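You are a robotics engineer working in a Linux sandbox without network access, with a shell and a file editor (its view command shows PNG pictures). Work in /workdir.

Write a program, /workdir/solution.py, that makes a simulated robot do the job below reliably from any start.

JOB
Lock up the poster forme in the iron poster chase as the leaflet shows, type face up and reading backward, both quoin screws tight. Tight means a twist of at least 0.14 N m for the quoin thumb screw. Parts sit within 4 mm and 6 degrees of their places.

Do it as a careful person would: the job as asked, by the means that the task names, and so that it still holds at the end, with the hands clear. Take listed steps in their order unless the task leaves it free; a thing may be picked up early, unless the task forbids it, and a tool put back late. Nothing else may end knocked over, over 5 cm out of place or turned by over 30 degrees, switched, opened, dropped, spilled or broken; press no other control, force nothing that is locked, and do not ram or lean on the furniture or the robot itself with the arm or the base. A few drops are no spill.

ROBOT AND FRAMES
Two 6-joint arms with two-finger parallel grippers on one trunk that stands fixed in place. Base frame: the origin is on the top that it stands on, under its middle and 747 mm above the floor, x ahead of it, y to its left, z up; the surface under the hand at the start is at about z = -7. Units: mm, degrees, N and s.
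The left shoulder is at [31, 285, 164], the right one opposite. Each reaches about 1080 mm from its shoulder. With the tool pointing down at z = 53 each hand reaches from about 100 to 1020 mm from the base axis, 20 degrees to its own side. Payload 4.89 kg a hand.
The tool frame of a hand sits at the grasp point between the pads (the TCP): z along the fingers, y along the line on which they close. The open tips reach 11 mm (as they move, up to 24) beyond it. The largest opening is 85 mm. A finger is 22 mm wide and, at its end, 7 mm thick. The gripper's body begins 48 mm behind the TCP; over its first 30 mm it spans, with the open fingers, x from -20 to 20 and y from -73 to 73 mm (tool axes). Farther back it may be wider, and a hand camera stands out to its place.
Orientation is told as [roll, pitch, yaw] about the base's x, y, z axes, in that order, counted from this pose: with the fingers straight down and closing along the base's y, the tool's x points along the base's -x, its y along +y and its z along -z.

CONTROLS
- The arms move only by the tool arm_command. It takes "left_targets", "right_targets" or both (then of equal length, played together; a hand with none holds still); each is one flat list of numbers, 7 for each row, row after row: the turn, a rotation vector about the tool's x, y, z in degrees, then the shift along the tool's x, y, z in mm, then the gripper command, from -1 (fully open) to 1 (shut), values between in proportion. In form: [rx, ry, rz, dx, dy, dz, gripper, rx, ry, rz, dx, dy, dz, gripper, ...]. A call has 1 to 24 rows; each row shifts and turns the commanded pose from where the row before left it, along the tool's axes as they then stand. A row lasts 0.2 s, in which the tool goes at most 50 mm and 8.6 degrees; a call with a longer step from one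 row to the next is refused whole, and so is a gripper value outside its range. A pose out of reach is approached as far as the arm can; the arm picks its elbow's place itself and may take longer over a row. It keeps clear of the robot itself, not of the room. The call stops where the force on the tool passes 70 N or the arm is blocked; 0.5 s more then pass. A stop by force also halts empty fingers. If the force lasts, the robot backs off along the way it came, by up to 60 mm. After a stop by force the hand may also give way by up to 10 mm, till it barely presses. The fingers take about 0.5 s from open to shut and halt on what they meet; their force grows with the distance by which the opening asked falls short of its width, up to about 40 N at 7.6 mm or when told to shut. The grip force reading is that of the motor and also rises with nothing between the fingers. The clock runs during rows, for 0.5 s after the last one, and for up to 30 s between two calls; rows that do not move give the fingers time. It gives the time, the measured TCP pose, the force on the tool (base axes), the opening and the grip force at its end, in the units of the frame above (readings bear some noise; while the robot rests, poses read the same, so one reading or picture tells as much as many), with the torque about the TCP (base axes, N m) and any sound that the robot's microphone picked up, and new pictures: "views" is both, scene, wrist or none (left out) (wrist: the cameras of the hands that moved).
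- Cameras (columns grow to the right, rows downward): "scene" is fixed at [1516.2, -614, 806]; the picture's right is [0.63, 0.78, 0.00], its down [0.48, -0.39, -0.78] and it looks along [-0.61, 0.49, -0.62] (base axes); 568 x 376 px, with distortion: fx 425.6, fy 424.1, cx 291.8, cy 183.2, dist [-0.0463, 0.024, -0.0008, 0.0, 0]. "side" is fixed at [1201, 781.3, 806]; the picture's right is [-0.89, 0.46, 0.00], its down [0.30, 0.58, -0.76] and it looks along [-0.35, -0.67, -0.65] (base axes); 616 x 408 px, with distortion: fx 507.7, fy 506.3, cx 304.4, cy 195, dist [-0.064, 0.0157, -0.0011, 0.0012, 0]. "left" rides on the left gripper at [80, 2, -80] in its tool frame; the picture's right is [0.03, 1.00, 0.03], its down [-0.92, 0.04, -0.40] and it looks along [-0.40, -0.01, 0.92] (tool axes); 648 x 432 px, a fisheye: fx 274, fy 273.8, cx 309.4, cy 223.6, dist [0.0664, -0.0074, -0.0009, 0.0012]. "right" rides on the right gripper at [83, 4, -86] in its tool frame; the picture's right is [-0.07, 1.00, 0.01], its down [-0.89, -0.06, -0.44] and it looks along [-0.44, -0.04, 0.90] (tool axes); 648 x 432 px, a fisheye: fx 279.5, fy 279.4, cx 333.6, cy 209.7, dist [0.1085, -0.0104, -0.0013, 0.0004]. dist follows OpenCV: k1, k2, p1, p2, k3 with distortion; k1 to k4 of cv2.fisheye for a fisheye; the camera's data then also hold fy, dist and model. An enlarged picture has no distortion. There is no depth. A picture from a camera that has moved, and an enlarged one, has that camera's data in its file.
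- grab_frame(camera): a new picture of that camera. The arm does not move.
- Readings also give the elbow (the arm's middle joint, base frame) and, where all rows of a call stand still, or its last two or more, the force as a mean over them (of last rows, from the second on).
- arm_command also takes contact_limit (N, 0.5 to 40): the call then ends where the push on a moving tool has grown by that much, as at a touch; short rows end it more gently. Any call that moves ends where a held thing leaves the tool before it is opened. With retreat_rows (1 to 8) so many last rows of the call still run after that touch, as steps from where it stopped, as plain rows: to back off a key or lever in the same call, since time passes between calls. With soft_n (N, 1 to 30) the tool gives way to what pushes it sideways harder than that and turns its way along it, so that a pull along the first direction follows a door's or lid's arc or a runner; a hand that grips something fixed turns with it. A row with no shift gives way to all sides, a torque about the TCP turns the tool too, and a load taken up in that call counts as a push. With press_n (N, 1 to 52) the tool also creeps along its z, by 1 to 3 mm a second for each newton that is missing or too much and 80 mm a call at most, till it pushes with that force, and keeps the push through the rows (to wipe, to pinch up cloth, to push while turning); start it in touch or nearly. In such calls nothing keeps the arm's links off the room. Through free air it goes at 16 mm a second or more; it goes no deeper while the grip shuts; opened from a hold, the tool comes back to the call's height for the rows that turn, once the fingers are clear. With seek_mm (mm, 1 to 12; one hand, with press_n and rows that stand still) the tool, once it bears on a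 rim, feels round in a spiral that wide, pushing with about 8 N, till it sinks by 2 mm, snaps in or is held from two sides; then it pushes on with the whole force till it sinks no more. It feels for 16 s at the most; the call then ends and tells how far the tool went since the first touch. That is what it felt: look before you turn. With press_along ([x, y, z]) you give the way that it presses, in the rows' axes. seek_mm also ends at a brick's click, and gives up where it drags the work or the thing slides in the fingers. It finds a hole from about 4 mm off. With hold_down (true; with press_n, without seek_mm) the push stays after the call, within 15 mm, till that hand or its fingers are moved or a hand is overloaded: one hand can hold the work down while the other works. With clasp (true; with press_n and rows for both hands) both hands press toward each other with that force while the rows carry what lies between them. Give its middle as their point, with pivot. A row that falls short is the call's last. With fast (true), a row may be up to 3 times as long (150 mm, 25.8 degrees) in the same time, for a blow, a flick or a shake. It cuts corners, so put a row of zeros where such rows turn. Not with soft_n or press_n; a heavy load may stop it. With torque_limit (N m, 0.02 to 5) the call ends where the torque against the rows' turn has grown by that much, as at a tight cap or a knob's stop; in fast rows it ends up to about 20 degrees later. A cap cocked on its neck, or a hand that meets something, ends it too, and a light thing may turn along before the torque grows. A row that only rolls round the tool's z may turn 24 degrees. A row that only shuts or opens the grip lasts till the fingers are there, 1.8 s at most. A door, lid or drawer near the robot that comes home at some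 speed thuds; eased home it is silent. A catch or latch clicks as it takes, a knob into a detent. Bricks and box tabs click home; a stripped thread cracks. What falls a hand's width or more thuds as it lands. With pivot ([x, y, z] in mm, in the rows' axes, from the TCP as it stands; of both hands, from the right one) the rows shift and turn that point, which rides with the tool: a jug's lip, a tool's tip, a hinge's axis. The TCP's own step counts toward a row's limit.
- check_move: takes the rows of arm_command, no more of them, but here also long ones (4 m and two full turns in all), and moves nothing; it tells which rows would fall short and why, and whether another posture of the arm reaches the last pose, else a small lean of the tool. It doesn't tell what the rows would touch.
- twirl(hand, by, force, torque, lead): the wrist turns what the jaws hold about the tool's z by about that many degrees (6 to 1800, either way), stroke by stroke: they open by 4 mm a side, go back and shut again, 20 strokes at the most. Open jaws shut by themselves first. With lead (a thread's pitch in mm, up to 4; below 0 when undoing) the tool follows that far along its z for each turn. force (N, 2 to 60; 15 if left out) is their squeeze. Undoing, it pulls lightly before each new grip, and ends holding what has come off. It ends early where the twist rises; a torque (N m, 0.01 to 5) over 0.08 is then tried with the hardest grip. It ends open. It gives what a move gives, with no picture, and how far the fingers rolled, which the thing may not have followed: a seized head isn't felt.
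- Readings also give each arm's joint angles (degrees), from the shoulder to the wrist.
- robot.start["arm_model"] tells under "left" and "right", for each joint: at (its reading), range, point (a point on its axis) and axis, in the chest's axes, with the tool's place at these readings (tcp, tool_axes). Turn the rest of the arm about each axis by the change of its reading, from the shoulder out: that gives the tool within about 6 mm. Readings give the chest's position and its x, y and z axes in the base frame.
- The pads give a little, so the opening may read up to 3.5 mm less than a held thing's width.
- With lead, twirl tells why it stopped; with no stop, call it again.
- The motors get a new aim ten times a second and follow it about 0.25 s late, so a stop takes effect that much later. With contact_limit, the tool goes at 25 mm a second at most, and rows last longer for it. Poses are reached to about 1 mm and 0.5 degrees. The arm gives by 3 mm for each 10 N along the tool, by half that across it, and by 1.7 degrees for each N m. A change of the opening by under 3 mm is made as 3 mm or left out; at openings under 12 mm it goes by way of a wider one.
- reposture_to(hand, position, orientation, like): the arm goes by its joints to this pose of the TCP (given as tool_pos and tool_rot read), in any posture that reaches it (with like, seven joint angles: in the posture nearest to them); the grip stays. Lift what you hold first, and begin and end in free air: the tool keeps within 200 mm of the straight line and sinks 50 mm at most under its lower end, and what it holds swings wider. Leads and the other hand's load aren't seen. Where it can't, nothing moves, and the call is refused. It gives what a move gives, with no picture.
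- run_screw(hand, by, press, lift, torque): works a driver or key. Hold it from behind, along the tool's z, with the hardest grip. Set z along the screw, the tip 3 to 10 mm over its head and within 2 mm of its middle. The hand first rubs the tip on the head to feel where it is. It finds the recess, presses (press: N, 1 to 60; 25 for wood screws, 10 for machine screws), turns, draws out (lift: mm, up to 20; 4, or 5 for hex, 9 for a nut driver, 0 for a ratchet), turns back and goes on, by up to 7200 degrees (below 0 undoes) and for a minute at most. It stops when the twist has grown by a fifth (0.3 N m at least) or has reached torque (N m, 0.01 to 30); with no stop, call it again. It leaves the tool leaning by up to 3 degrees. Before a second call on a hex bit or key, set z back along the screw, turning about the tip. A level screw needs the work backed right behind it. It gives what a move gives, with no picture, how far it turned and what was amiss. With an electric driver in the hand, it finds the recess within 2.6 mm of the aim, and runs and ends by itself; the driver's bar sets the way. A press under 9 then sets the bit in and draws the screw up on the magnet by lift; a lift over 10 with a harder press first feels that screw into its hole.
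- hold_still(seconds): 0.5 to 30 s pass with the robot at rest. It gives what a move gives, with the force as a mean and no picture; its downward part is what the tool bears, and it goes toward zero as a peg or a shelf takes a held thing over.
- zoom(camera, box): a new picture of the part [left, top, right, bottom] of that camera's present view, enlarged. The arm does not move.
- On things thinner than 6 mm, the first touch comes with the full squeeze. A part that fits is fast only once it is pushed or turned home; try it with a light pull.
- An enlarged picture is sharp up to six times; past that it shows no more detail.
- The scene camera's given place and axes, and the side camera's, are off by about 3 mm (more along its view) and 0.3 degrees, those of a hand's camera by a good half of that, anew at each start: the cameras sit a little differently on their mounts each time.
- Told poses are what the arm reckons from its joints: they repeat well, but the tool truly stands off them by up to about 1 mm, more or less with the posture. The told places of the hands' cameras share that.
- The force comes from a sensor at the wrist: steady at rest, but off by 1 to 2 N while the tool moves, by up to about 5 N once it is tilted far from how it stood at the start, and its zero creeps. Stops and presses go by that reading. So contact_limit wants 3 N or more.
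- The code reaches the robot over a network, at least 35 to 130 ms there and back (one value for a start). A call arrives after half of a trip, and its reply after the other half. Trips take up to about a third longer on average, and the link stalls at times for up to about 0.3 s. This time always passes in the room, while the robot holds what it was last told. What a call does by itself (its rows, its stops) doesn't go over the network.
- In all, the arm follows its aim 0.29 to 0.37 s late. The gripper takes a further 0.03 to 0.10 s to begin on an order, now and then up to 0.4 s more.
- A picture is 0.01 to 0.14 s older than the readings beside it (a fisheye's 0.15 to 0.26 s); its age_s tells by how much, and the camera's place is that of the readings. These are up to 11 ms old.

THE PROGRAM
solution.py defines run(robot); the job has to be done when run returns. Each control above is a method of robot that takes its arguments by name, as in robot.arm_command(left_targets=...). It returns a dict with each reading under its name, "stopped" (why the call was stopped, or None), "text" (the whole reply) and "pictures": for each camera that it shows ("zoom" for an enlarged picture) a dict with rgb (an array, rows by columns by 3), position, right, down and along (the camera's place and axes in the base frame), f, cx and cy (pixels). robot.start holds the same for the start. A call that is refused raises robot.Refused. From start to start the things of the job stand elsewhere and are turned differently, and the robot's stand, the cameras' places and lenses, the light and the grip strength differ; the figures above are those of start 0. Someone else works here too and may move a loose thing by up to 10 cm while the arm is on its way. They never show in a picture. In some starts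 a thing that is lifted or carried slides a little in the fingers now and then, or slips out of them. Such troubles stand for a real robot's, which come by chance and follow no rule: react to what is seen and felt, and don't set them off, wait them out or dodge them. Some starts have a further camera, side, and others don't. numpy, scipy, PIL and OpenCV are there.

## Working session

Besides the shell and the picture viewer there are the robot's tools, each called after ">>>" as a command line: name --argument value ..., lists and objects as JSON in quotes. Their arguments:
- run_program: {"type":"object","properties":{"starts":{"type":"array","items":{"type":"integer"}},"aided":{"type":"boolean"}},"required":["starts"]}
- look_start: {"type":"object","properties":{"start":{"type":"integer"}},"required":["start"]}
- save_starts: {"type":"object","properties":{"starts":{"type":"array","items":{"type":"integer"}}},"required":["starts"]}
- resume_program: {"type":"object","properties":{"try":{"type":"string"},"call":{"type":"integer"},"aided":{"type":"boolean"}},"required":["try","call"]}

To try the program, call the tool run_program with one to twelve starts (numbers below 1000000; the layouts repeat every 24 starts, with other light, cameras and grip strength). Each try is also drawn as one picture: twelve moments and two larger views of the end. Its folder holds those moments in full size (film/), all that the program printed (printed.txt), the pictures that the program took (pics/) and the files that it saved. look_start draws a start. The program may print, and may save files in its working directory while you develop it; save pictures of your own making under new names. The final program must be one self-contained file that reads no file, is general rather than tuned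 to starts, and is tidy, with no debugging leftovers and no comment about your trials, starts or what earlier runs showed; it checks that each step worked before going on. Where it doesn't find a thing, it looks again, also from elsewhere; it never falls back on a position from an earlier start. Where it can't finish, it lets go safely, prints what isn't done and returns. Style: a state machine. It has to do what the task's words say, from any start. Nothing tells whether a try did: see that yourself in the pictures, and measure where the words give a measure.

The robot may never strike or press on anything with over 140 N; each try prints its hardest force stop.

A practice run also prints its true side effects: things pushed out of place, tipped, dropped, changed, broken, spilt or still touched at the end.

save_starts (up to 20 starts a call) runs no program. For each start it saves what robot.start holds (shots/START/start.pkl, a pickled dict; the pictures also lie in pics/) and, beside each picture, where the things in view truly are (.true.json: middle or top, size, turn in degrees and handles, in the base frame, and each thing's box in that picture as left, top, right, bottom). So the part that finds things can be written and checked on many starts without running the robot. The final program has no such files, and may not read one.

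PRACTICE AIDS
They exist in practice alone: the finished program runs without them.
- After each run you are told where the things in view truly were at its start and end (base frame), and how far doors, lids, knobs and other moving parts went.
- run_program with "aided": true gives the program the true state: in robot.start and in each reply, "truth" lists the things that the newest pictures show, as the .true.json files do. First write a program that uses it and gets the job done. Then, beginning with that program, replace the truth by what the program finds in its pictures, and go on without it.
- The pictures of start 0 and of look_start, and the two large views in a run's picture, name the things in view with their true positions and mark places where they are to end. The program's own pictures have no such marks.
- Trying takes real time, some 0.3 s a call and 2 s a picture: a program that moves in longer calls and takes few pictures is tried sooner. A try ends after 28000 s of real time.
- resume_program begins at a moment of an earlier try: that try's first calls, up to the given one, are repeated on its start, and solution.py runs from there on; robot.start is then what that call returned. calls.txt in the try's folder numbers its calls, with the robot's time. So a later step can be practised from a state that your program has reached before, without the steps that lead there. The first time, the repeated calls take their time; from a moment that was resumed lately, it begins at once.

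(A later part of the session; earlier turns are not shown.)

```bash
cd /workdir && cat src/10_geometry.py src/20_models.py src/30_views.py
```

```text
import itertools
from collections import Counter
from contextlib import suppress
from dataclasses import dataclass, replace
from enum import Enum, auto
from functools import cached_property
from operator import itemgetter

import cv2
import numpy as np
from scipy.sparse.csgraph import dijkstra
from scipy.spatial import cKDTree
from scipy.spatial.distance import cdist
from scipy.spatial.transform import Rotation

# ----------------------------------------------------------------------------
# Frames and boxes. A pose is a 4 x 4 matrix; units are mm and degrees.
# ----------------------------------------------------------------------------
X, Y, Z = np.eye(3)
inverse = np.linalg.inv
first, last = itemgetter(0), itemgetter(-1)


def norm(vectors):
    return np.linalg.norm(vectors, axis=-1)


def unit(vectors):
    return vectors / (norm(vectors)[..., None] + 1e-12)


def wrap(angle, period=360.0):
    return (angle + period / 2) % period - period / 2


def shift(vector):
    pose = np.eye(4)
    pose[:3, 3] = vector
    return pose


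def turn(vector):
    pose = np.eye(4)
    pose[:3, :3] = cv2.Rodrigues(np.radians(np.asarray(vector, float)))[0]
    return pose


def flat(x, y, z, yaw=0.0):
    return shift([x, y, z]) @ turn(Z * yaw)


def flats(x, y, z, yaw):
    """Many level poses at once."""
    x, y, z, cos, sin, zero = np.broadcast_arrays(x, y, z, np.cos(np.radians(yaw)), np.sin(np.radians(yaw)), 0)
    entries = [cos, -sin, zero, x, sin, cos, zero, y, zero, zero, zero + 1, z, zero, zero, zero, zero + 1]
    return np.stack(entries, -1).reshape(*x.shape, 4, 4)


def carry(pose, points):
    return np.asarray(points, float) @ pose[:3, :3].T + pose[:3, 3]


def heading(vector):
    return np.degrees(np.arctan2(vector[..., 1], vector[..., 0]))


def toward(yaw):
    return turn(Z * yaw)[:3, 0]


def turn_between(one, other):
    """The rotation vector from one pose to another, in the first one's axes."""
    return Rotation.from_matrix(one[:3, :3].T @ other[:3, :3]).as_rotvec(degrees=True)


def lattice(*axes):
    return np.stack(np.meshgrid(*axes, indexing="ij"), -1)


@dataclass
class Box:
    pose: np.ndarray
    half: np.ndarray

    @staticmethod
    def between(low, high):
        low, high = np.array(low, float), np.array(high, float)
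        return Box(shift((low + high) / 2), np.abs(high - low) / 2)

    @staticmethod
    def standing(length, width, bottom, top):
        return Box.between([-length / 2, -width / 2, bottom], [length / 2, width / 2, top])

    def at(self, pose):
        return Box(pose @ self.pose, self.half)

    def grown(self, margin):
        return Box(self.pose, np.maximum(self.half + margin, 0.1))

    def distance(self, points):
        """Signed distance of points from the box."""
        over = np.abs((points - self.pose[:3, 3]) @ self.pose[:3, :3]) - self.half
        return norm(np.maximum(over, 0)) + np.minimum(over.max(-1), 0)

    def meets(self, other):
        if other.distance(self.pose[:3, 3]) > norm(self.half):
            return False
        return bool(other.distance(self.points(5)).min() < 0)

    def hides(self, eye, points):
        """Which points are out of sight of the eye behind the box."""
        local = inverse(self.pose)
        start = carry(local, points)
        ray = carry(local, eye) - start + 1e-9
        one, other = (-self.half + 0.05 - start) / ray, (self.half - 0.05 - start) / ray
        enter, leave = np.minimum(one, other).max(-1), np.maximum(one, other).min(-1)
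        return (enter < leave) & (leave > 0) & (enter < 1)

    def points(self, spacing):
        axes = [np.linspace(-h, h, int(np.ceil(2 * h / spacing)) + 1) for h in self.half]
        return carry(self.pose, lattice(*axes).reshape(-1, 3))

    def edges(self):
        corners = self.points(3 * self.half.max())
        return [(corners[i], corners[i | bit]) for bit in (1, 2, 4) for i in range(8) if not i & bit]

# ----------------------------------------------------------------------------
# Shapes of the things, at their nominal size; z = 0 is where they stand
# ----------------------------------------------------------------------------
class Shape:
    """Solid boxes, and points along the edges that show in a picture.

    The last edges may have `sides`: directions from which alone they show.
    """

    def __init__(self, solids, edges, sides=()):
        self.solids, self.edges = solids, np.array(edges, float)
        self.sides = np.vstack([np.zeros((len(edges) - len(sides), 3)), np.reshape(sides, (-1, 3))])
        weights = np.minimum(norm(self.edges[:, 1] - self.edges[:, 0]), 50)
        ends = np.cumsum(weights)
        along = (np.arange(300) + 0.5) * ends[-1] / 300
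        which = np.searchsorted(ends, along)
        spans = self.edges[which, 1] - self.edges[which, 0]
        self.tangents, self.facings = unit(spans), self.sides[which]
        self.points = self.edges[which, 1] - spans * ((ends[which] - along) / weights[which])[:, None]
        self.hull = Box.between(self.edges.min((0, 1)), self.edges.max((0, 1)))
        self.size = 2 * self.hull.half

    def scaled(self, scale):
        solids = [Box(shift((scale - 1) * box.pose[:3, 3]) @ box.pose, scale * box.half) for box in self.solids]
        return Shape(solids, scale * self.edges, self.sides)

    def at(self, pose):
        return Shape([box.at(pose) for box in self.solids], carry(pose, self.edges), self.sides @ pose[:3, :3].T)

    def upper_half(self):
        return Shape(self.solids, self.edges[self.edges[..., 2].min(1) > self.hull.pose[2, 3] - 1])


def loop(corners):
    return list(zip(corners, np.roll(corners, -1, 0)))


def rectangle(length, width, z, y=0.0):
    return loop(np.array([[-1, -1, 0], [1, -1, 0], [1, 1, 0], [-1, 1, 0]]) * [length / 2, width / 2, 0] + [0, y, z])


def circle(radius, z):
    return loop([radius * toward(angle) + z * Z for angle in range(0, 360, 10)])


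def drum(radius, bottom, top):
    return [Box.standing(1.88 * radius, 0.6 * radius, bottom, top).at(turn(Z * yaw)) for yaw in range(0, 180, 36)]


def boxy(*boxes, solids=(), edges=()):
    return Shape([*boxes, *solids], [*(edge for box in boxes for edge in box.edges()), *edges])


BODY, SHOULDER, TYPE_HIGH = 50.0, 20.0, 23.3
WIDTHS = dict(T=29.1, N=33.2, I=16.8, R=31.0, P=30.0, E=33.5, L=32.0, A=39.0, S=35.6)
GLYPHS = dict(
    T=[[-12.5, 23, -12.5, 14.2, -5.7, 14.2, -5.7, -23, 5.7, -23, 5.7, 14.2, 12.5, 14.2, 12.5, 23]],
    N=[[-14.6, 23, -14.6, -23, -3.1, -23, 2.9, -0.2, 2.9, -23, 14.6, -23, 14.6, 23, 2.4, 23, -3.1, 1.2, -3.1, 23]],
    I=[[-6.4, 23, -6.4, -23, 6.4, -23, 6.4, 23]],
    R=[[13.5, 23, -6.1, 23, -10.1, 21.6, -12.5, 18.5, -13.5, 13.5, -13.4, 6.3, -11.7, 2.8, -8.6, 1.1, -11.6, -0.5,
        -12.8, -3.7, -12.8, -23, -1.9, -23, -1.9, -3.2, -0.2, -2, 2.3, -2, 2.3, -23, 13.5, -23],
       [2.3, 14.6, -1.5, 14.6, -2.7, 13.3, -2.6, 7.7, -1.3, 6.2, 2.3, 6]],
    P=[[13, 23, -2.4, 23, -7.1, 22.1, -10.7, 19.2, -12.9, 13.9, -13, 5.3, -11, -1.5, -6.3, -4.6, 2.5, -5, 2.5, -23,
        13, -23], [2.5, 14.7, -1, 14.4, -2.4, 12, -2.4, 6.4, -1.1, 3.9, 2.5, 3.4]],
    E=[[14.8, 23, -13.9, 23, -13.9, 14.2, 0.2, 14.2, 0.2, 5.2, -13.3, 5.2, -13.3, -3.5, 0.2, -3.5, 0.2, -14.1,
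        -14.8, -14.1, -14.8, -23, 14.8, -23]],
    L=[[14, 23, 0.1, 23, 0.1, -15.2, -14, -15.2, -14, -23, 14, -23]],
    A=[[11.1, 23, -11.3, 23, -17.5, -23, -5.1, -23, -4.1, -15.6, 3.8, -15.6, 4.7, -23, 17.5, -23],
       [0, 17.6, 2.9, -8.2, -3.1, -8.2]],
    S=[[0.4, 23.2, -8.2, 21.9, -12.7, 18.9, -14.9, 14.4, -15.4, 9.7, -2.3, 9.7, -2.3, 14, 0.4, 15.1, 3.7, 13.4,
        2.5, 9.9, -8.6, 2.3, -13.2, -1.3, -15.8, -6.4, -15.6, -13.7, -12.8, -19.3, -7.6, -22.3, -0.1, -23.1,
        8, -21.9, 12.6, -19.4, 15.4, -14.6, 15.8, -5.7, 3.1, -5.7, 2.9, -13.4, 0.2, -15, -3.1, -13.6, -2.8, -8.4,
        -0.5, -5.3, 9.6, 1.7, 13.5, 4.9, 15.7, 9.9, 15.4, 15.2, 12.5, 19.8, 7.6, 22.3]])
LOW, BOSS_RADIUS, BOSS_TOP = 16.0, 7.5, 24.0
HEAD_RADIUS, STEM, SCREW_TOP, FREE_DEPTH, PITCH = 12.4, 13.5, 27.0, 6.9, 1.0
INSIDE, WALL, PLATE, PLATE_THICKNESS = np.array([179.6, 169.3]), 18.0, np.array([249.2, 234.8]), 12.0
CARD_WIDTH, CARD_DEPTH, CARD_SLANT, CARD_LEAN = 420.0, 194.0, 303.5, 30.2


def letter(name):
    """A letter's body, with the outline of its relief: the foot of its near walls and the top of its far ones."""
    body, edges, sides = Box.standing(WIDTHS[name], BODY, 0, SHOULDER), [], []
    for index, flat_list in enumerate(GLYPHS[name]):
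        outline = np.reshape(flat_list, (-1, 2)).astype(np.float32)
        sense = np.sign(cv2.contourArea(outline, oriented=True)) * (-1 if index else 1)
        for z, side in ((SHOULDER, sense), (TYPE_HIGH, -sense)):
            for one, other in loop(np.insert(outline, 2, z, 1)):
                edges.append((one, other))
                sides.append(side * np.cross(other - one, Z))
    return Shape([body], [*body.edges(), *edges], sides)


def chase():
    """The chase with its clamps, from the middle of its bed: x to the leaflet's right, y to the head."""
    (a, b), outside = INSIDE / 2, INSIDE + 2 * WALL
    walls = [Box.between([side * a, -b - WALL, 0], [side * (a + WALL), b + WALL, LOW]) for side in (-1, 1)]
    walls += [Box.between([-a, side * b, 0], [a, side * (b + WALL), LOW]) for side in (-1, 1)]
    walls += [Box.between([side * (a + WALL), y - 11, 0], [side * (a + WALL + 16), y + 11, 14])
              for side in (-1, 1) for y in (-60, 60)]
    edges = [*rectangle(*(INSIDE + 0.1), 1.3), *rectangle(*(INSIDE + 0.7), LOW), *rectangle(*(outside - 0.5), LOW),
             *rectangle(*PLATE, 0)]
    return Shape([*walls, Box.standing(*PLATE, -PLATE_THICKNESS, 0)], edges)


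def card():
    """A standing card, from the middle of its lower edge; it leans toward x."""
    face = Box.standing(0.5, CARD_WIDTH, 0, CARD_SLANT).at(shift(3.5 * Z) @ turn(Y * CARD_LEAN))
    foot = Box.standing(CARD_DEPTH, CARD_WIDTH, 0, 3.5).at(shift(X * CARD_DEPTH / 2))
    struts = [Box.between([-40, y - 4, 0], [0, y + 4, 200]).at(shift(X * CARD_DEPTH) @ turn(Y * -24))
              for y in (-126, 126)]
    edges = loop(face.points(1e3)[[0, 1, 3, 2]]) + loop(foot.points(1e3)[[3, 7, 5, 1]])[:3]
    return Shape([face, foot, *struts], edges)


SHAPES = {
    **{name: letter(name) for name in GLYPHS},
    "beech stick": boxy(Box.standing(141.2, 17, 0, LOW)),
    "side stick": boxy(Box.standing(167.3, 16, 0, LOW)),
    "rule": boxy(Box.standing(141.2, 12, 0, SHOULDER), edges=rectangle(141.2, 4, TYPE_HIGH)[1::2]),
    "quoin": boxy(Box.standing(140, 20, 0, LOW), solids=drum(BOSS_RADIUS, LOW, BOSS_TOP),
                  edges=circle(BOSS_RADIUS, BOSS_TOP) + circle(3.35, BOSS_TOP)),
    "screw": Shape([*drum(HEAD_RADIUS, STEM, SCREW_TOP), Box.standing(4, 4, 0, STEM)],
                   circle(HEAD_RADIUS, SCREW_TOP) + circle(HEAD_RADIUS, STEM) + circle(3, 0)
                   + [([x, 0, STEM], [x, 0, SCREW_TOP]) for x in (-HEAD_RADIUS, HEAD_RADIUS)]
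                   + [([x, 0, 0], [x, 0, STEM]) for x in (-3, 3)]),
    "block": boxy(Box.standing(93.5, 35.6, 0, 21)),
}
CHASE, CARD = chase(), card()

# The turns that lay a thing on each face on which it can rest, upright first
FACES = {
    **{name: [0 * X, 90 * Y, -90 * Y, 180 * Y, 90 * X, -90 * X] for name in GLYPHS},
    "beech stick": [0 * X], "side stick": [0 * X], "rule": [0 * X, 90 * X], "quoin": [0 * X, 90 * X],
    "screw": [0 * X, 55 * X, 90 * X, 180 * X], "block": [0 * X, 90 * X],
}
# The least and the most redness and yellowness of each material
TINTS = {
    "black ink": [(-0.2, -0.2), (0.22, 0.2)], "red ink": [(0.25, -0.2), (2, 0.3)], "wood": [(-0.1, 0.12), (0.5, 1)],
    "beech stick": [(-0.08, 0.03), (0.2, 0.28)], "side stick": [(0.3, -0.2), (2, 0.3)],
    "rule": [(-0.1, 0.17), (0.5, 2)], "quoin": [(-0.4, -0.4), (0.1, 0.06)],
    "screw": [(-0.05, 0.12), (0.6, 2)], "block": [(-0.08, 0.05), (0.3, 0.5)],
}



# ----------------------------------------------------------------------------
# Pictures, and fitting the edges of a shape to them
# ----------------------------------------------------------------------------
class View:
    """A picture with its camera; `screens` are boxes that stand in the way."""

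    def __init__(self, picture, screens=()):
        self.picture = picture
        self.rgb = picture["rgb"].astype(np.float32)
        self.size = np.array(self.rgb.shape[1::-1])
        self.told = np.eye(4)
        self.told[:3] = np.column_stack([picture[key] for key in ("right", "down", "along", "position")])
        self.pose = self.told
        self.arm, self.tool = None, None
        self.screens = list(screens)

    @property
    def eye(self):
        return self.pose[:3, 3]

    def project(self, points):
        lens = self.picture
        x, y, z = np.moveaxis((points - self.eye) @ self.pose[:3, :3], -1, 0)
        if lens.get("model") == "fisheye":
            radius = np.hypot(x, y) + 1e-9
            angle = np.arctan2(radius, z)
            stretch = angle * np.polyval([*lens["dist"][3::-1], 1], angle ** 2) / radius
            x, y = x * stretch, y * stretch
        else:
            x, y = x / np.maximum(z, 1e-3), y / np.maximum(z, 1e-3)
            if "dist" in lens:
                k1, k2, p1, p2 = lens["dist"][:4]
                square = np.minimum(x * x + y * y, 2)
                stretch = 1 + k1 * square + k2 * square ** 2
                x, y = (x * stretch + 2 * p1 * x * y + p2 * (square + 2 * x * x),
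                        y * stretch + 2 * p2 * x * y + p1 * (square + 2 * y * y))
        return np.stack([lens["cx"] + lens["f"] * x, lens["cy"] + lens.get("fy", lens["f"]) * y], -1)

    def frames(self, points, border=3):
        pixels = self.project(points)
        return ((pixels > border) & (pixels < self.size - 1 - border)).all(-1)

    def sees(self, points, screens=()):
        seen = self.frames(points)
        for box in (*self.screens, *screens):
            seen &= ~box.hides(self.eye, points)
        return seen

    def colours(self, pixels):
        grid = np.clip(pixels, -1e4, 1e4).astype(np.float32).reshape(len(pixels), -1, 2)
        found = cv2.remap(self.rgb, grid, None, cv2.INTER_LINEAR, borderMode=cv2.BORDER_REPLICATE)
        return found.reshape(*pixels.shape[:-1], 3)


def edge_profiles(view, pixels, normals, reach):
    """How much of a sharp edge there is at each half pixel along each normal, from 0 to 1."""
    steps = np.arange(-2 * reach - 2, 2 * reach + 3) / 2
    lines = pixels[:, None] + normals[:, None] * steps[:, None]
    along = normals[:, None, ::-1] * [1, -1]
    colour = np.log(sum(view.colours(lines + k * along) for k in (-1, 0, 1)) / 3 + 40)
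    change = colour[:, 4:] - colour[:, :-4]
    strength = norm(change - 0.8 * cv2.blur(change, (21, 1)))
    peak = cv2.dilate(strength, np.ones((1, 5), np.uint8)) + 1e-6
    return (strength / peak) ** 2 * peak ** 2 / (peak ** 2 + 0.08 ** 2) * (strength < 1.3 * norm(change))


def align(views, trace, tangents, spans, spreads=(), coarse=1.0):
    """Find the numbers for which the points `trace(numbers)` lie on the edges of the views.

    The first numbers are searched within their `spans`; further ones are only
    refined, from `coarse` pixels off, and held back by their `spreads`.
    Returns the numbers and each point's support.
    """
    scales = np.array([*spans, *spreads], float)
    numbers = np.zeros(len(scales))

    def pixels_at(values):
        return [view.project(points) for view, points in zip(views, trace(values))]

    pixels = pixels_at(numbers)
    normals = [unit(view.project(points + 0.1 * along) - here)[:, ::-1] * [1, -1]
               for view, points, along, here in zip(views, trace(numbers), tangents, pixels)]
    slopes = np.column_stack([
        ((np.vstack(pixels_at(step)) - np.vstack(pixels)) * np.vstack(normals)).sum(1) / step.sum()
        for step in np.diag(scales / 100)])
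    travel = np.abs(slopes[:, :len(spans)]) * spans
    reach = int(min(travel.sum(1).max(), 90) + 6 + 2 * coarse)
    profiles = np.vstack([edge_profiles(view, here, normal, reach)
                          for view, here, normal in zip(views, pixels, normals) if len(here)])
    offsets = np.arange(-2 * reach, 2 * reach + 1) / 2

    def read(table, moved):
        columns = np.clip(np.rint(2 * (moved + reach)), 0, 4 * reach).astype(np.int32)
        return table.ravel()[columns + np.arange(len(table), dtype=np.int32) * table.shape[1]]

    if len(spans):
        counts = np.clip(np.ceil(travel.max(0) / 1.5), 1, 10).astype(int)
        coarse = max(coarse, 0.5 * (travel.max(0) / counts).max())
        trials = lattice(*[np.linspace(-s, s, 2 * n + 1) for s, n in zip(spans, counts)])
        trials = trials.reshape(-1, len(spans)).astype(np.float32)
        widened = cv2.dilate(profiles, np.ones((1, 2 * int(1.5 * coarse) + 1), np.uint8))
        widened = cv2.GaussianBlur(widened, (0, 1), coarse)
        some = slice(None, None, max(1, len(profiles) // 150))
        moved = trials @ slopes[some, :len(spans)].T.astype(np.float32)
        numbers[:len(spans)] = trials[read(widened[some], moved).sum(1).argmax()]
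    for blur in np.geomspace(coarse, 0.7, 14):
        pull = profiles * np.exp(-0.5 * ((offsets - (slopes @ numbers)[:, None]) / blur) ** 2)
        mass = pull.sum(1) + 1e-9
        weighted = slopes.T * (mass / (mass + 1))
        numbers = np.linalg.solve(weighted @ slopes + np.diag(1 / scales ** 2), weighted @ (pull @ offsets / mass))
    return numbers, read(cv2.dilate(profiles, np.ones((1, 3), np.uint8)), slopes @ numbers)
```

```bash
cd /workdir && cat src/32_search.py src/34_fixtures.py src/36_parts.py
```

```text
def fit(views, shape, pose, spans, screens=()):
    """Move the shape onto its edges in the views.

    `spans` tells how far to search for each of x, y, z, rx, ry, rz (the
    shape's own axes) and scale. Returns the pose, the scale and the share of
    the edges in sight that the pictures bear out.
    """
    solids = [box.at(pose) for box in shape.solids]
    points, facings = carry(pose, shape.points), shape.facings @ pose[:3, :3].T
    seen = [view.sees(points, [*solids, *screens]) & ((facings * (view.eye - points)).sum(1) >= 0) for view in views]
    if np.sum(seen) < 30:
        return pose, 1.0, 0.0

    def placed(numbers):
        named = dict(zip(spans, numbers))
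        x, y, z, rx, ry, rz, scale = (named.get(key, 0.0) for key in ("x", "y", "z", "rx", "ry", "rz", "scale"))
        return pose @ shift([x, y, z]) @ turn([rx, ry, rz]), 1 + scale

    def trace(numbers):
        moved, scale = placed(numbers)
        return [carry(moved, scale * shape.points[mask]) for mask in seen]

    tangents = [shape.tangents[mask] @ pose[:3, :3].T for mask in seen]
    numbers, support = align(views, trace, tangents, list(spans.values()))
    return *placed(numbers), support.sum() / (len(support) + 10)


class Chart:
    """The edges that some views show in a patch of the room, as seen from above."""
    BINS = 12

    def __init__(self, views, low, high, step):
        self.views, self.low, self.step = views, np.array(low[:2], float), step
        self.cells = ((np.array(high[:2]) - self.low) // step).astype(int)
        self.levels = {}

    def points(self, z, split=1):
        grid = lattice(*[np.arange(split * count) / split for count in self.cells])
        return np.insert(self.low + self.step * grid, 2, z, -1)

    def blank(self, table, corners):
        cells = np.int32(np.rint((corners[:, :2] - self.low) / self.step))
        cv2.fillConvexPoly(table, cv2.convexHull(cells[:, ::-1]), 0)

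    def outside(self, boxes):
        free = np.ones(self.cells, np.uint8)
        for box in boxes:
            self.blank(free, box.points(1e4))
        return free

    def edges(self, z):
        """For each direction, how clear an edge there is in each cell at this height, from 0 to 100."""
        if z not in self.levels:
            fine = self.points(z, 2)
            total, weight = np.full((self.BINS, *self.cells), 0.002, np.float32), np.full(self.cells, 0.01)
            for view in self.views:
                seen = view.sees(fine[::2, ::2])
                if seen.any():
                    j, i, columns, rows = cv2.boundingRect(seen.astype(np.uint8))
                    image = view.colours(view.project(fine[2 * i:2 * (i + rows), 2 * j:2 * (j + columns)]))
                    total[:, i:i + rows, j:j + columns] += self.respond(image) * seen[i:i + rows, j:j + columns]
                    weight += seen
            self.levels[z] = (100 * total / weight).astype(np.int16)
        return self.levels[z]

    def respond(self, image):
        image = cv2.GaussianBlur(np.log(image + 40), (0, 0), 0.7)
        dx, dy = np.gradient(image, axis=(0, 1))
        xx, xy, yy = (np.einsum("ijk,ijk->ij", a, b) for a, b in ((dx, dx), (dx, dy), (dy, dy)))
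        sharp = cv2.morphologyEx(np.sqrt(xx + yy), cv2.MORPH_TOPHAT, np.ones((7, 7), np.uint8))
        peak = cv2.dilate(sharp, np.ones((3, 3), np.uint8))
        clear = sharp * peak / (peak ** 2 + 0.03 ** 2)
        maps = []
        for cos, sin, _ in (toward(yaw).tolist() for yaw in np.arange(self.BINS) * 180 / self.BINS):
            share = (sin * sin * xx - 2 * sin * cos * xy + cos * cos * yy) / (xx + yy + 1e-9)
            near = cv2.dilate(clear * cv2.pow(share, 8), np.ones((3, 3), np.uint8))[::2, ::2]
            maps.append(near - 0.7 * cv2.blur(near, (15, 15)))
        return np.array(maps)

    def search(self, shape, z, count, period=360, allowed=True):
        """The likeliest poses of a shape that stands at this height."""
        level = np.flatnonzero(np.abs(shape.tangents[:, 2]) < 0.75)[::3]
        points, directions = shape.points[level], heading(shape.tangents[level])
        rim = int(norm(points[:, :2]).max() / self.step) + 2
        heights = z + 4 * np.rint(points[:, 2] / 4)
        tables = {height: np.pad(self.edges(height), ((0, 0), (rim, rim), (rim, rim))) for height in set(heights)}
        best, yaws = np.zeros(self.cells, np.int16), np.zeros(self.cells, np.float32)
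        for yaw in np.linspace(0, period, int(period * rim / 100) + 1, endpoint=False):
            cells = np.rint(carry(turn(Z * yaw), points)[:, :2] / self.step).astype(int) + rim
            bins = np.rint((directions + yaw) * self.BINS / 180).astype(int) % self.BINS
            score = np.zeros(self.cells, np.int16)
            for (i, j), height, which in zip(cells, heights, bins):
                score += tables[height][which, i:i + self.cells[0], j:j + self.cells[1]]
            yaws[score > best] = yaw
            best = np.maximum(best, score)
        best *= allowed
        poses = []
        while len(poses) < count and best.any():
            i, j = np.unravel_index(best.argmax(), best.shape)
            poses.append(flat(*(self.low + self.step * np.array([i, j])), z, yaws[i, j]))
            self.blank(best, carry(poses[-1], np.clip(shape.hull.points(1e4), [-70, -15, 0], [70, 15, 0])))
            cv2.circle(best, (int(j), int(i)), 4, 0, -1)
        return poses


# ----------------------------------------------------------------------------
# Finding the chase and the standing cards
# ----------------------------------------------------------------------------
SCALES = np.arange(0.88, 1.13, 0.03)


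def find_chase(view, low, high, z, step):
    """The pose, scale and support of the chase in one view; its label tells where the head is."""
    chart, tries = Chart([view], low, high, step), []
    for scale in SCALES:
        shape = CHASE.scaled(scale)
        for pose in chart.search(shape, z, 2, 180):
            pose, growth, support = fit([view], shape, pose, dict(x=1.7 * step, y=1.7 * step, rz=step, scale=0.02))
            tries.append((pose, scale * growth, support))
    pose, scale, support = max(tries, key=last, default=(np.eye(4), 1.0, 0.0))
    label = scale * (Box.standing(40, 8, LOW, LOW).points(3) + Y * (INSIDE[1] + WALL) / 2)
    pose = max(pose, pose @ turn(Z * 180), key=lambda way: view.colours(view.project(carry(way, label))).mean())
    return pose, scale, support


def calibrate(views, pose, scale, offsets):
    """Fit the chase, at the height that was felt, and the hands' cameras to each other.

    Returns the pose, the scale and the support, and for each arm its camera's
    correction and how far its told poses lie off.
    """
    arms = list(dict.fromkeys(view.arm for view in views))
    lenses = {view.arm: shift(carry(inverse(view.tool), view.eye)) for view in views}
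    pose, growth, _ = fit(views, CHASE.scaled(scale), pose, dict(x=6, y=6, rz=1, scale=0.05))
    state = pose, scale * growth, {arm: (np.eye(4), offsets[arm]) for arm in arms}

    def changed(numbers):
        hands = {arm: (lenses[arm] @ shift(own[:3]) @ turn(own[3:6]) @ inverse(lenses[arm]) @ state[2][arm][0],
                       state[2][arm][1] + [*own[6:], 0]) for arm, own in zip(arms, numbers[4:].reshape(-1, 8))}
        return state[0] @ flat(*numbers[:2], 0, numbers[2]), state[1] * (1 + numbers[3]), hands

    def trace(numbers):
        moved, size, hands = changed(numbers)
        return [carry(view.tool @ inverse(view.tool @ hands[view.arm][0]) @ shift(hands[view.arm][1]) @ moved,
                      size * CHASE.points[mask]) for view, mask in zip(views, seen)]

    shape = CHASE.scaled(state[1]).at(pose)
    seen = [view.sees(shape.points, [box.grown(-0.5) for box in shape.solids]) for view in views]
    spreads = [5, 5, 1, 0.05] + [0.5, 0.5, 0.8, 0.1, 0.1, 0.1, 0.2, 0.2] * len(arms)
    for coarse in (6, 3, 1.5, 1):
        numbers, support = align(views, trace, [shape.tangents[mask] for mask in seen], [], spreads, coarse)
        state = changed(numbers)
    return state[0], state[1], support.mean(), state[2]


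def find_cards(views, chase_pose, z):
    """The standing cards behind the chase's head, as placed shapes."""
    region = Box.between([-520, 80, -100], [520, 460, 100]).at(chase_pose)
    corners = region.grown(240).points(1e4)
    chart, cards = Chart(views, corners.min(0), corners.max(0), 8), []

    def refined(pose, scale, play):
        spans = dict(x=play, y=1.5 * play, rz=play / 6, scale=0.012)
        pose, growth, support = fit(views, CARD.scaled(scale), pose, spans, [one.solids[0] for one in cards])
        return pose, scale * growth, support

    def judged(pose, scale):
        """The cameras disagree a little, so each view bears the card out by itself."""
        pose, scale, _ = refined(pose, scale, 3)
        screens, spans = [one.solids[0] for one in cards], dict(x=2, y=2, z=2, rz=0.3)
        return pose, scale, np.mean([fit([view], CARD.scaled(scale), pose, spans, screens)[2] for view in views])

    while len(cards) < 2:
        feet = [CHASE.solids[-1].at(chase_pose), *(one.solids[1] for one in cards)]
        feet = [foot.grown([-15, -15, 3]) for foot in feet]
        allowed = (region.distance(chart.points(z)) < 0) & chart.outside([foot.grown(30) for foot in feet])
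        tries = [refined(pose, scale, 10) for scale in np.arange(0.9, 1.11, 0.025)
                 for pose in chart.search(CARD.scaled(scale), z, 6, allowed=allowed)
                 if not any(CARD.solids[1].grown([-25, -25, 0]).at(pose).meets(foot) for foot in feet)]
        tries = [judged(*refined(pose, scale, 4)[:2]) for pose, scale, _ in sorted(tries, key=last)[-10:]]
        pose, scale, support = max(tries, key=last, default=(None, None, 0.0))
        print('card',f(support,2),f(max([t[2] for t in tries if norm((t[0]-pose)[:3,3])>15],default=0),2))#D
        if support < 0.42:
            break
        cards.append(CARD.scaled(scale).at(pose))
    return cards


# ----------------------------------------------------------------------------
# Finding the loose parts
# ----------------------------------------------------------------------------
BELIEVABLE = 0.55


@dataclass(eq=False)
class Part:
    kind: str
    shape: Shape
    pose: np.ndarray = None
    place: np.ndarray = None
    last_seen: np.ndarray = None
    lead: float = 0.0   # how much better it has looked this way round than the other
    home: bool = False  # pushed until it bore, or screwed tight

    @property
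    def name(self):
        return f"letter {self.kind}" if self.kind in GLYPHS else self.kind

    @property
    def hull(self):
        return self.shape.hull.at(self.pose)

    @property
    def middle(self):
        return self.hull.pose[:3, 3]

    @property
    def rest(self):
        return max(self.rests(), key=lambda rest: rest[2, :3] @ self.pose[2, :3])

    def forget(self):
        self.last_seen, self.pose, self.home = self.middle, None, False

    def near_place(self, distance, angle):
        if self.pose is None or self.pose[2, 2] < 0.99:
            return False
        period = 360 if self.kind in GLYPHS and self.kind != "I" else 180
        askew = abs(wrap(heading(self.pose[:, 0]) - heading(self.place[:, 0]), period))
        x, y, z = (self.pose - self.place)[:3, 3]
        return np.hypot(x, y) < distance and z < 3 and (askew < angle or self.kind == "screw")

    def boxes(self, pose=None):
        """The room that it takes up at a pose, or where it lies."""
        boxes = [self.shape.hull]
        if self.kind == "quoin":
            boss = 2 * BOSS_RADIUS * self.shape.size[2] / BOSS_TOP
            boxes = [self.shape.solids[0], Box.standing(boss, boss, 0, self.shape.size[2])]
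        elif self.kind == "screw":
            width, _, height = self.shape.size
            boxes = [Box.standing(width, width, height * STEM / SCREW_TOP, height), self.shape.solids[-1]]
        return [box.at(self.pose if pose is None else pose) for box in boxes]

    def rests(self):
        """Its poses when it lies on each of its faces, over the origin."""
        rests = []
        for face in FACES[self.kind]:
            middle = carry(turn(face), self.shape.hull.pose[:3, 3])
            rests.append(shift([*-middle[:2], -carry(turn(face), self.shape.edges)[..., 2].min()]) @ turn(face))
        return rests


def inked(part, points):
    """Which points of a letter, in its own frame, lie on its printing face."""
    scale = part.shape.size[1] / BODY
    outlines = [scale * np.reshape(flat_list, (-1, 2)) for flat_list in GLYPHS[part.kind]]
    return np.array([sum(cv2.pointPolygonTest(np.float32(outline), (x, y), False) > 0 for outline in outlines) == 1
                     for x, y, _ in points.tolist()])


def colour_doubt(views, part, pose):
    """How badly the colours on top of a part at this pose suit it; 0 if they suit it well."""
    face_up = part.kind in GLYPHS and pose[2, 2] > 0.8
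    box = part.shape.hull if face_up else part.shape.solids[0]
    points = box.grown(np.where(np.abs(pose[2, :3]) > 0.7, 0, -1.5)).points(2.5)
    points = points[points @ np.rint(pose[2, :3]) > (points @ np.rint(pose[2, :3])).max() - 0.1]
    ink, placed, doubts = inked(part, points) if face_up else None, carry(pose, points), []
    for view in views:
        seen = view.sees(placed)
        if seen.mean() > 0.6:
            colours = view.colours(view.project(placed[seen]))
            tints = -np.diff(colours, axis=1) / (colours.mean(1, keepdims=True) + 20)
            material, doubt = part.kind if part.kind in TINTS else "wood", 0.0
            if face_up:
                material = "red ink" if part.kind in "SALE" else "black ink"
                likeness = -unit(tints[:, 1] - tints[:, 1].mean()) @ unit(ink[seen] - ink[seen].mean())
                tints, doubt = tints[ink[seen]], 0.5 * max(0, 0.75 - likeness) * (part.kind != "I")
            tint = np.median(tints, 0)
            doubts.append(doubt + 2 * np.abs(tint - np.clip(tint, *TINTS[material])).sum())
    return min(doubts, default=0.2)


def weigh(views, part, rest, stand, play=3.0, screens=()):
    """Fit a part that rests near a level pose; returns its score and its pose."""
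    shape = part.shape.at(rest)
    swing = np.degrees(play / norm(shape.hull.half[:2]))
    for share in (1, 0.35):
        spans = dict(x=share * play, y=share * play, rz=share * swing)
        if part.kind == "screw" and abs(rest[2, 2]) > 0.9:
            del spans["rz"]
        stand, _, support = fit(views, shape, stand, spans, screens)
    return support - colour_doubt(views, part, stand @ rest), stand @ rest


def sightings(chart, part, z, count, toppled, allowed=True):
    """Scored poses at which the part may lie, the best first."""
    found = []
    for rest in part.rests()[:None if toppled else 1]:
        for stand in chart.search(part.shape.at(rest).upper_half(), z, count, allowed=allowed):
            for spin in (0, 180) if part.kind in GLYPHS or rest[2, 2] < 0.9 else (0,):
                score, pose = weigh(chart.views, part, rest, stand @ turn(Z * spin), 3 * chart.step)
                found.append((score - 0.06 * (rest[2, 2] < 0.9), pose))
    return sorted(found, key=lambda one: -one[0])


def identify(chart, parts, z, taken, toppled, within=True):
    """Give poses to as many of the parts as the chart shows outside the boxes that are taken."""
    taken = list(taken)
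    for _ in range(4):
        missing = {part.kind: part for part in parts if part.pose is None}
        allowed = chart.outside([box.grown(-3) for box in taken]) & within
        offers = [(score, kind, pose) for kind, part in missing.items()
                  for score, pose in sightings(chart, part, z, 4, kind in toppled, allowed) if score > BELIEVABLE]
        before = len(taken)
        for _, kind, pose in sorted(offers, key=lambda offer: -offer[0]):
            part = next((part for part in parts if part.kind == kind and part.pose is None), None)
            if part and not any(part.boxes(pose)[0].grown(-4).meets(box) for box in taken):
                part.pose = pose
                taken.append(part.hull)
        if len(taken) == before:
            break
```

```bash
cd /workdir && cat src/45_arm.py src/48_bench.py src/50_rig.py
```

```text
# ----------------------------------------------------------------------------
# One arm of the robot
# ----------------------------------------------------------------------------
class Setback(Exception):
    """A step did not work; the weight tells how much of the job's patience that uses up."""

    def __init__(self, message, weight=1.0):
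        super().__init__(message)
        self.weight = weight


class Arm:
    def __init__(self, robot, name, readings):
        self.robot, self.name, self.readings = robot, name, readings
        self.linkage = Linkage(1 if name == "left" else -1)
        self.asked = WIDE
        self.held, self.hold, self.gripped = None, None, 0.0
        self.correction, self.offset = np.eye(4), np.zeros(3)
        self.lens = View(robot.start["pictures"][name])
        self.mount = inverse(self.pose) @ self.lens.told

    def read(self, what):
        return np.array(self.readings[f"{self.name}_{what}"], float)

    @property
    def pose(self):
        roll, pitch, yaw = self.read("tool_rot")
        return flat(*(self.read("tool_pos") - self.offset), yaw) @ turn(Y * pitch) @ turn(X * roll) @ DOWN

    @property
    def posture(self):
        return self.linkage.postures(self.pose)[0]

    @property
    def opening(self):
        return float(self.read("opening"))

    @property
    def force(self):
        return self.read("contact_force")

    @property
    def load(self):
        return self.held.boxes(self.hold) if self.held else []

    def balls(self, posture):
        upper, lower = self.linkage.body(posture[None])
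        hand = placed_balls(self.linkage.poses(posture), hand_balls(WIDE))
        return np.hstack([upper[:, ::2], lower[:, ::2], hand])[0]

    def call(self, control, **arguments):
        try:
            reply = getattr(self.robot, control)(**arguments)
        except self.robot.Refused as refusal:
            raise Setback(f"{control} was refused: {refusal}") from None
        self.readings.update(reply)
        return reply

    def play(self, poses, **options):
        """Send the tool through the poses, one for each row. Returns why it was stopped, if it was."""
        rows = [[*turn_between(one, other), *(inverse(one) @ other)[:3, 3], 1 - 2 * self.asked / WIDE]
                for one, other in zip([self.pose, *poses], poses)]
        for index in range(0, len(rows), 24):
            targets = {f"{self.name}_targets": np.ravel(rows[index:index + 24]).tolist()}
            stopped = self.call("arm_command", **targets, **options)["stopped"]
            if self.held and self.opening < self.gripped - 3.5:
                part, self.held = self.held, None
                part.pose = self.pose @ self.hold
                part.forget()
                raise Setback(f"the {part.name} has slipped out of the jaws")
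            if stopped:
                return stopped
        return None

    def straight(self, goal, stride=12.0, **options):
        start = self.pose
        way, spin = goal[:3, 3] - start[:3, 3], turn_between(start, goal)
        count = int(max(norm(way) / stride, norm(spin) / min(stride, 7))) + 1
        shares = np.arange(1, count + 1) / count
        return self.play([shift(share * way) @ start @ turn(share * spin) for share in shares], **options)

    def slide(self, way, stride=12.0, **options):
        return self.straight(shift(way) @ self.pose, stride, **options)

    def feel(self, way, force=3.0, stride=2.5):
        """Move gently; tells whether the tool met something."""
        return bool(self.slide(way, stride, contact_limit=force))

    def feel_to(self, goal, force=3.0, stride=2.5):
        """Move gently to where a pose is; tells whether the tool was held up on the way."""
        self.feel((goal - self.pose)[:3, 3], force, stride)
        return norm((goal - self.pose)[:3, 3]) > 3

    def settle(self, goal, tolerance=0.4):
        for _ in range(3):
            if norm(goal[:3, 3] - self.pose[:3, 3]) < tolerance and norm(turn_between(self.pose, goal)) < 0.4:
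                break
            if self.straight(goal):
                raise Setback(f"the {self.name} hand was held up")

    def travel(self, postures):
        poses = self.linkage.poses(postures)
        costs = [max(norm(other[:3, 3] - one[:3, 3]) / 42, norm(turn_between(one, other)) / 7.5, 1e-6)
                 for one, other in zip(poses, poses[1:])]
        progress = np.cumsum([0, *costs])
        pace = np.cumsum([0.5, *np.ones(int(progress[-1])), 0.5])
        rows = np.column_stack([np.interp(pace / pace[-1] * progress[-1], progress, column) for column in postures.T])
        return self.play(self.linkage.poses(rows))

    def grip(self, opening):
        self.asked = float(np.clip(opening, 0, WIDE))
        self.play([self.pose] * 2)

    def view(self, picture):
        view = View(picture, self.screens())
        view.arm, view.tool = self, shift(self.offset) @ self.pose
        self.correct(view)
        return view

    def correct(self, view):
        view.pose = shift(-self.offset) @ view.tool @ self.correction @ inverse(view.tool) @ view.told

    def screens(self):
        """The parts of the gripper that stand in its camera's view."""
        opening = max(self.opening, 0)
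        links = [Box.between([-21, side * (opening / 2 - 1), tip_reach(opening) - 34], [21, side * 78, -110])
                 for side in (-1, 1)]
        boxes = [*(box.grown(1.5) for box in fingers(opening)), *links, Box.between([-36, -50, -48], [36, 50, -150])]
        return [box.at(self.pose) for box in boxes]


# ----------------------------------------------------------------------------
# What is known of the things on the bench
# ----------------------------------------------------------------------------
FORME = [["beech stick"], "TNIRP", ["rule"], "ELAS", ["beech stick"], ["quoin"]]
PLAY, WITHIN_A_PUSH = 0.1, 25.0


class Bench:
    def __init__(self):
        self.chase, self.scale = np.eye(4), 1.0
        self.cards, self.parts = [], []
        self.extent = np.empty((0, 2))
        self.step = 0  # the index of the first part that is not in its place

    @property
    def top(self):
        return self.chase[2, 3] - self.scale * PLATE_THICKNESS

    @property
    def plate(self):
        """The room over the chase's plate."""
        return Box.standing(*self.scale * PLATE, -PLATE_THICKNESS, 60).at(self.chase)

    def lay_out(self):
        """List the parts in the leaflet's order, each with its place in the chase."""
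        self.parts = []
        (left, head), rows = self.scale * INSIDE / 2 * [-1, 1], []

        def add(kind, x, y, z=0.0, yaw=0.0):
            self.parts.append(Part(kind, SHAPES[kind].scaled(self.scale), place=self.chase @ flat(x, y, z, yaw)))

        for row in FORME:
            right = left
            for kind in row:
                width, depth, _ = self.scale * SHAPES[kind].size + PLAY
                rows.append((kind, right + width / 2, head - depth / 2))
                right += width
            head -= depth
        right = left + self.scale * SHAPES["rule"].size[0] + 4 * PLAY
        stick, quoin = (self.scale * SHAPES[kind].size[1] for kind in ("side stick", "quoin"))
        bosses = [(rows[-1][1] + 1.2, (head + depth - self.scale * INSIDE[1] / 2) / 2), ((right + stick - left) / 2, 0)]
        for entry in rows[:-1]:
            add(*entry)
        add("side stick", right + stick / 2, 0, yaw=90)
        add("quoin", *bosses[0])
        add("quoin", *bosses[1], yaw=90)
        for boss in bosses:
            add("screw", *boss, self.scale * BOSS_TOP)
        self.parts.append(Part("block", SHAPES["block"]))

    @property
    def steps(self):
        return [part for part in self.parts if part.place is not None]

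    def locks(self):
        """For the foot and the side: the stick, the quoin behind it and the quoin's screw."""
        return [self.steps[-6::2], self.steps[-5::2]]

    def screens(self):
        return [one.solids[0] for one in self.cards]

    def tall(self):
        """The cards and their struts; the leaflet, which leans away from the chase, needs more room above it."""
        boxes = []
        for face, _, *struts in (one.solids for one in self.cards):
            extra = 13.5 * Z * (face.pose[:3, 2] @ self.chase[:3, 1] > 0)
            boxes += [Box(face.pose @ shift(extra), face.half + extra), *struts]
        return boxes

    def fixtures(self):
        """The chase, the cards' feet, and the space behind the cards, where other work lies."""
        behind = Box.between([-450, 335, -20], [450, 650, 150])
        feet = [one.solids[1].at(shift(Z * (self.top + 2 - one.solids[1].pose[2, 3]))) for one in self.cards]
        return [*(box.at(self.chase) for box in (*CHASE.scaled(self.scale).solids, behind)), *feet]

    def note_extent(self):
        """The bench's top reaches at least as far as things have been seen to lie on it."""
        boxes = [CHASE.solids[-1].at(self.chase), *(one.solids[1] for one in self.cards)]
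        corners = [box.points(1e4)[:, :2] for box in (*boxes, *(part.hull for part in self.lying()))]
        corners = np.vstack([self.extent, *corners])
        self.extent = np.array([corners.min(0), corners.max(0)])

    def supports(self, points):
        """Which points are known to lie over the bench."""
        return ((points[..., :2] > self.extent[0]) & (points[..., :2] < self.extent[1])).all(-1)

    def in_chase(self, points):
        return (np.abs(carry(inverse(self.chase), points)[..., :2]) < self.scale * INSIDE / 2).all(-1)

    def ground(self, points):
        """The height of the bench, the chase's bed or the type that is set, under each point."""
        heights = np.where(self.in_chase(points), self.chase[2, 3], self.top)
        for part in self.lying(self.parts[self.step:]):
            if part.kind in (*GLYPHS, "rule"):
                over = part.hull.grown(1e3 * Z).distance(points) < 2
                heights = np.where(over, part.pose[2, 3] + part.shape.size[2], heights)
        return heights

    def settled(self, part, pose):
        """The pose in which a part comes to lie when it is let go."""
        part = Part(part.kind, part.shape, pose)
        stand = pose @ inverse(part.rest)
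        return flat(*part.middle[:2], self.ground(part.middle), heading(stand[:, 0])) @ part.rest

    def neighbours(self, part):
        return [box.grown(-0.7) for box in self.low([part]) if box.distance(part.middle) < 110]

    def shows(self, view, part, share=0.3):
        """Whether enough of a part's top is in sight."""
        return view.sees(carry(part.pose @ inverse(part.rest), part.shape.at(part.rest).upper_half().points)).mean() > share

    def confirm(self, views, part, play):
        """Refine a part's pose by the views, or forget it if they don't bear it out."""
        rest, near = part.rest, self.neighbours(part)
        score, pose = weigh(views, part, rest, part.pose @ inverse(rest), play, near)
        dump('see',views[-1],part,part.pose,[(b.pose,b.half) for b in near])#D
        if part.kind in ("N", "S") and not self.in_chase(part.middle):
            rival, spun = weigh(views, part, rest, pose @ inverse(rest) @ turn(Z * 180), 1, near)
            part.lead += score - rival
            print('  lead',f([score,rival,part.lead],2))#D
            if part.lead < 0:
                score, pose, part.lead = rival, spun, -part.lead
        print('  see',part.kind,f(score,2),'moved',f((pose-part.pose)[:2,3]),f(turn_between(part.pose,pose)[2]),'at',f(carry(inverse(part.place),pose[:3,3])[:2]) if part.place is not None else '')#D
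        if score > BELIEVABLE - 0.1:
            part.pose = pose
        else:
            part.forget()
        return part.pose is not None

    def take_stock(self, views, spot, held):
        """Check the parts that the views show round a spot, and look there for those that are lost."""
        for part in self.lying(held):
            clear = [view for view in views if self.shows(view, part, 0.9)]
            if clear and not self.in_chase(part.middle) and norm(part.middle - spot) < 170:
                self.confirm(clear, part, 5)
        chart = Chart(views, spot - 230, spot + 230, 1.5)
        identify(chart, self.parts, self.top, self.low(held), FACES)
        bed = self.chase[2, 3]
        taken = [box for box in self.low(held) if box.pose[2, 3] > bed]
        identify(chart, self.parts, bed, taken, FACES, self.in_chase(chart.points(bed)))

    def lying(self, without=()):
        return [part for part in self.parts if part.pose is not None and part not in without]

    def loose(self, without=()):
        """The parts of the forme that have not been brought to their places yet."""
        done = [part for index, part in enumerate(self.steps)
                if part.near_place(WITHIN_A_PUSH if index <= self.step else 6, 8)]
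        return [part for part in self.lying([*without, *done]) if part.place is not None]

    def low(self, without=()):
        return [*self.fixtures(), *(box for part in self.lying(without) for box in part.boxes())]


# ----------------------------------------------------------------------------
# Both arms and the cameras at the bench: getting about and taking pictures
# ----------------------------------------------------------------------------
def ball_points(centre, radius):
    return centre + radius * np.array([toward(yaw) for yaw in range(0, 360, 30)])


def surroundings(part, pose):
    """What a close picture of a part takes in; a screw's is wider, so that its knurls don't show."""
    box = part.shape.hull.at(pose)
    return np.vstack([box.grown(12).points(1e3), ball_points(box.pose[:3, 3], 130 if part.kind == "screw" else 70)])


class Rig:
    def __init__(self, robot, bench):
        self.robot, self.bench = robot, bench
        readings = dict(robot.start)
        self.arms = [Arm(robot, name, readings) for name in ("right", "left")]
        self.fixed = [name for name in ("scene", "side") if name in robot.start["pictures"]]

    def other(self, arm):
        return self.arms[arm is self.arms[0]]

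    def space(self, arm, without=()):
        """The room that this arm has while the other one is parked."""
        other = self.other(arm)
        return Space(arm.linkage, [TRUNK, *self.bench.tall()], self.bench.low([arm.held, *without]), self.bench.top,
                     other.balls(PARKED))

    def make_sure_of_room(self, arm, poses):
        if self.space(arm).arm_room(arm.linkage.postures(poses), arm.asked).min() < -3:
            raise Setback(f"the {arm.name} arm has no room where it is to go")

    def go(self, arm, pose, opening=None):
        """Take the hand through free air to a pose; the other arm makes way first."""
        arm.asked = arm.asked if opening is None else opening
        self.make_sure_of_room(arm, pose)
        other = self.other(arm)
        if norm((other.posture - PARKED) * EFFORT) > 30:
            space = self.space(other)
            space.other = arm.balls(arm.posture)
            self.drive(other, PARKED, space)
        self.drive(arm, arm.linkage.postures(pose)[0], self.space(arm))

    def drive(self, arm, posture, space):
        routes = (space.route(arm.posture, posture, max(arm.opening, arm.asked), arm.load, effort) for effort in (1, 2, 3))
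        route = next((route for route in routes if route is not None), None)
        if route is None:
            raise Setback(f"the {arm.name} arm has no free way")
        stopped = arm.travel(route)
        if stopped:
            raise Setback(f"the {arm.name} arm was stopped: {stopped}", 4)

    def viewpoints(self, arm, centre, distance, without=()):
        """Poses from which the hand's camera sees a point, and how good each is (lower is better)."""
        out = unit((centre - arm.linkage.shoulder) * [1, 1, 0])
        sight = arm.mount[:3, 3] + distance * unit(Z - 0.2 * X)
        choices = lattice([0, 8, 16, 24, 32, 40, -12, -24, -36], range(0, 360, 15)).reshape(-1, 2)
        poses = np.array([shift(centre) @ turn(np.cross(out, Z) * tilt) @ turn(Z * yaw) @ DOWN @ shift(-sight)
                          for tilt, yaw in choices])
        space, postures, opening = self.space(arm, without), arm.linkage.postures(poses), max(arm.opening, 0)
        free = space.arm_room(postures, opening) > 12
        free[free] = space.tip_room(poses[free], [*fingers(opening), *arm.load]) > 10
        eyes = (poses @ arm.mount)[:, :3, 3]
        for box in space.tall:
            free &= ~box.grown(12).hides(centre + 15 * Z, eyes) | (box.distance(centre + 15 * Z) < 22)
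        slant = np.degrees(np.arccos(unit(eyes - centre)[:, 2]))
        costs = np.abs(choices[:, 0]) / 2 + slant + norm((postures - arm.posture) * EFFORT) / 40 + awkwardness(postures)
        return poses[free], costs[free]

    def zoom(self, camera, whole, points):
        """An enlarged picture of those of the points that lie in the camera's whole view."""
        pixels = whole.project(np.reshape(points, (-1, 3)))
        middle = np.clip((pixels.min(0) + pixels.max(0)) / 2, 25, whole.size - 25)
        half = np.maximum(np.ptp(pixels, axis=0) / 2, 24)
        box = [*np.maximum(middle - half, 0), *np.minimum(middle + half, whole.size - 1)]
        return self.arms[0].call("zoom", camera=camera, box=[int(side) for side in box])["pictures"]["zoom"]

    def look(self, arm, points, at_load=False):
        """An enlarged picture of the points from where the hand is."""
        arm.play([arm.pose])
        arm.lens.pose = arm.pose @ arm.mount
        view = arm.view(self.zoom(arm.name, arm.lens, points))
        view.screens += [*self.bench.screens(), *(box.grown(2).at(arm.pose) for box in arm.load if not at_load)]
        return view

    def look_around(self, arm):
        """The whole view of a hand's camera."""
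        arm.play([arm.pose])
        view = arm.view(arm.call("grab_frame", camera=arm.name)["pictures"][arm.name])
        view.screens += self.bench.screens()
        return view

    def visit(self, centre, radius, distance, arms=None, shun=()):
        """Take a hand over a point for a picture, away from the eyes of the views to shun; None if it can't be."""
        offers = []
        for arm in arms or self.arms:
            for stretch in (1, 1.25, 1.6, 2.1, 2.8, 0.8):
                for pose, cost in zip(*self.viewpoints(arm, centre, stretch * distance)):
                    likeness = sum(max(0, 110 - norm((pose @ arm.mount)[:3, 3] - view.eye)) for view in shun)
                    offers.append((cost + 45 * abs(np.log(stretch)) + likeness, arm, pose))
        if not offers:
            return None
        _, arm, pose = min(offers, key=lambda offer: offer[0])
        self.go(arm, pose)
        return self.look(arm, ball_points(centre, radius))
```

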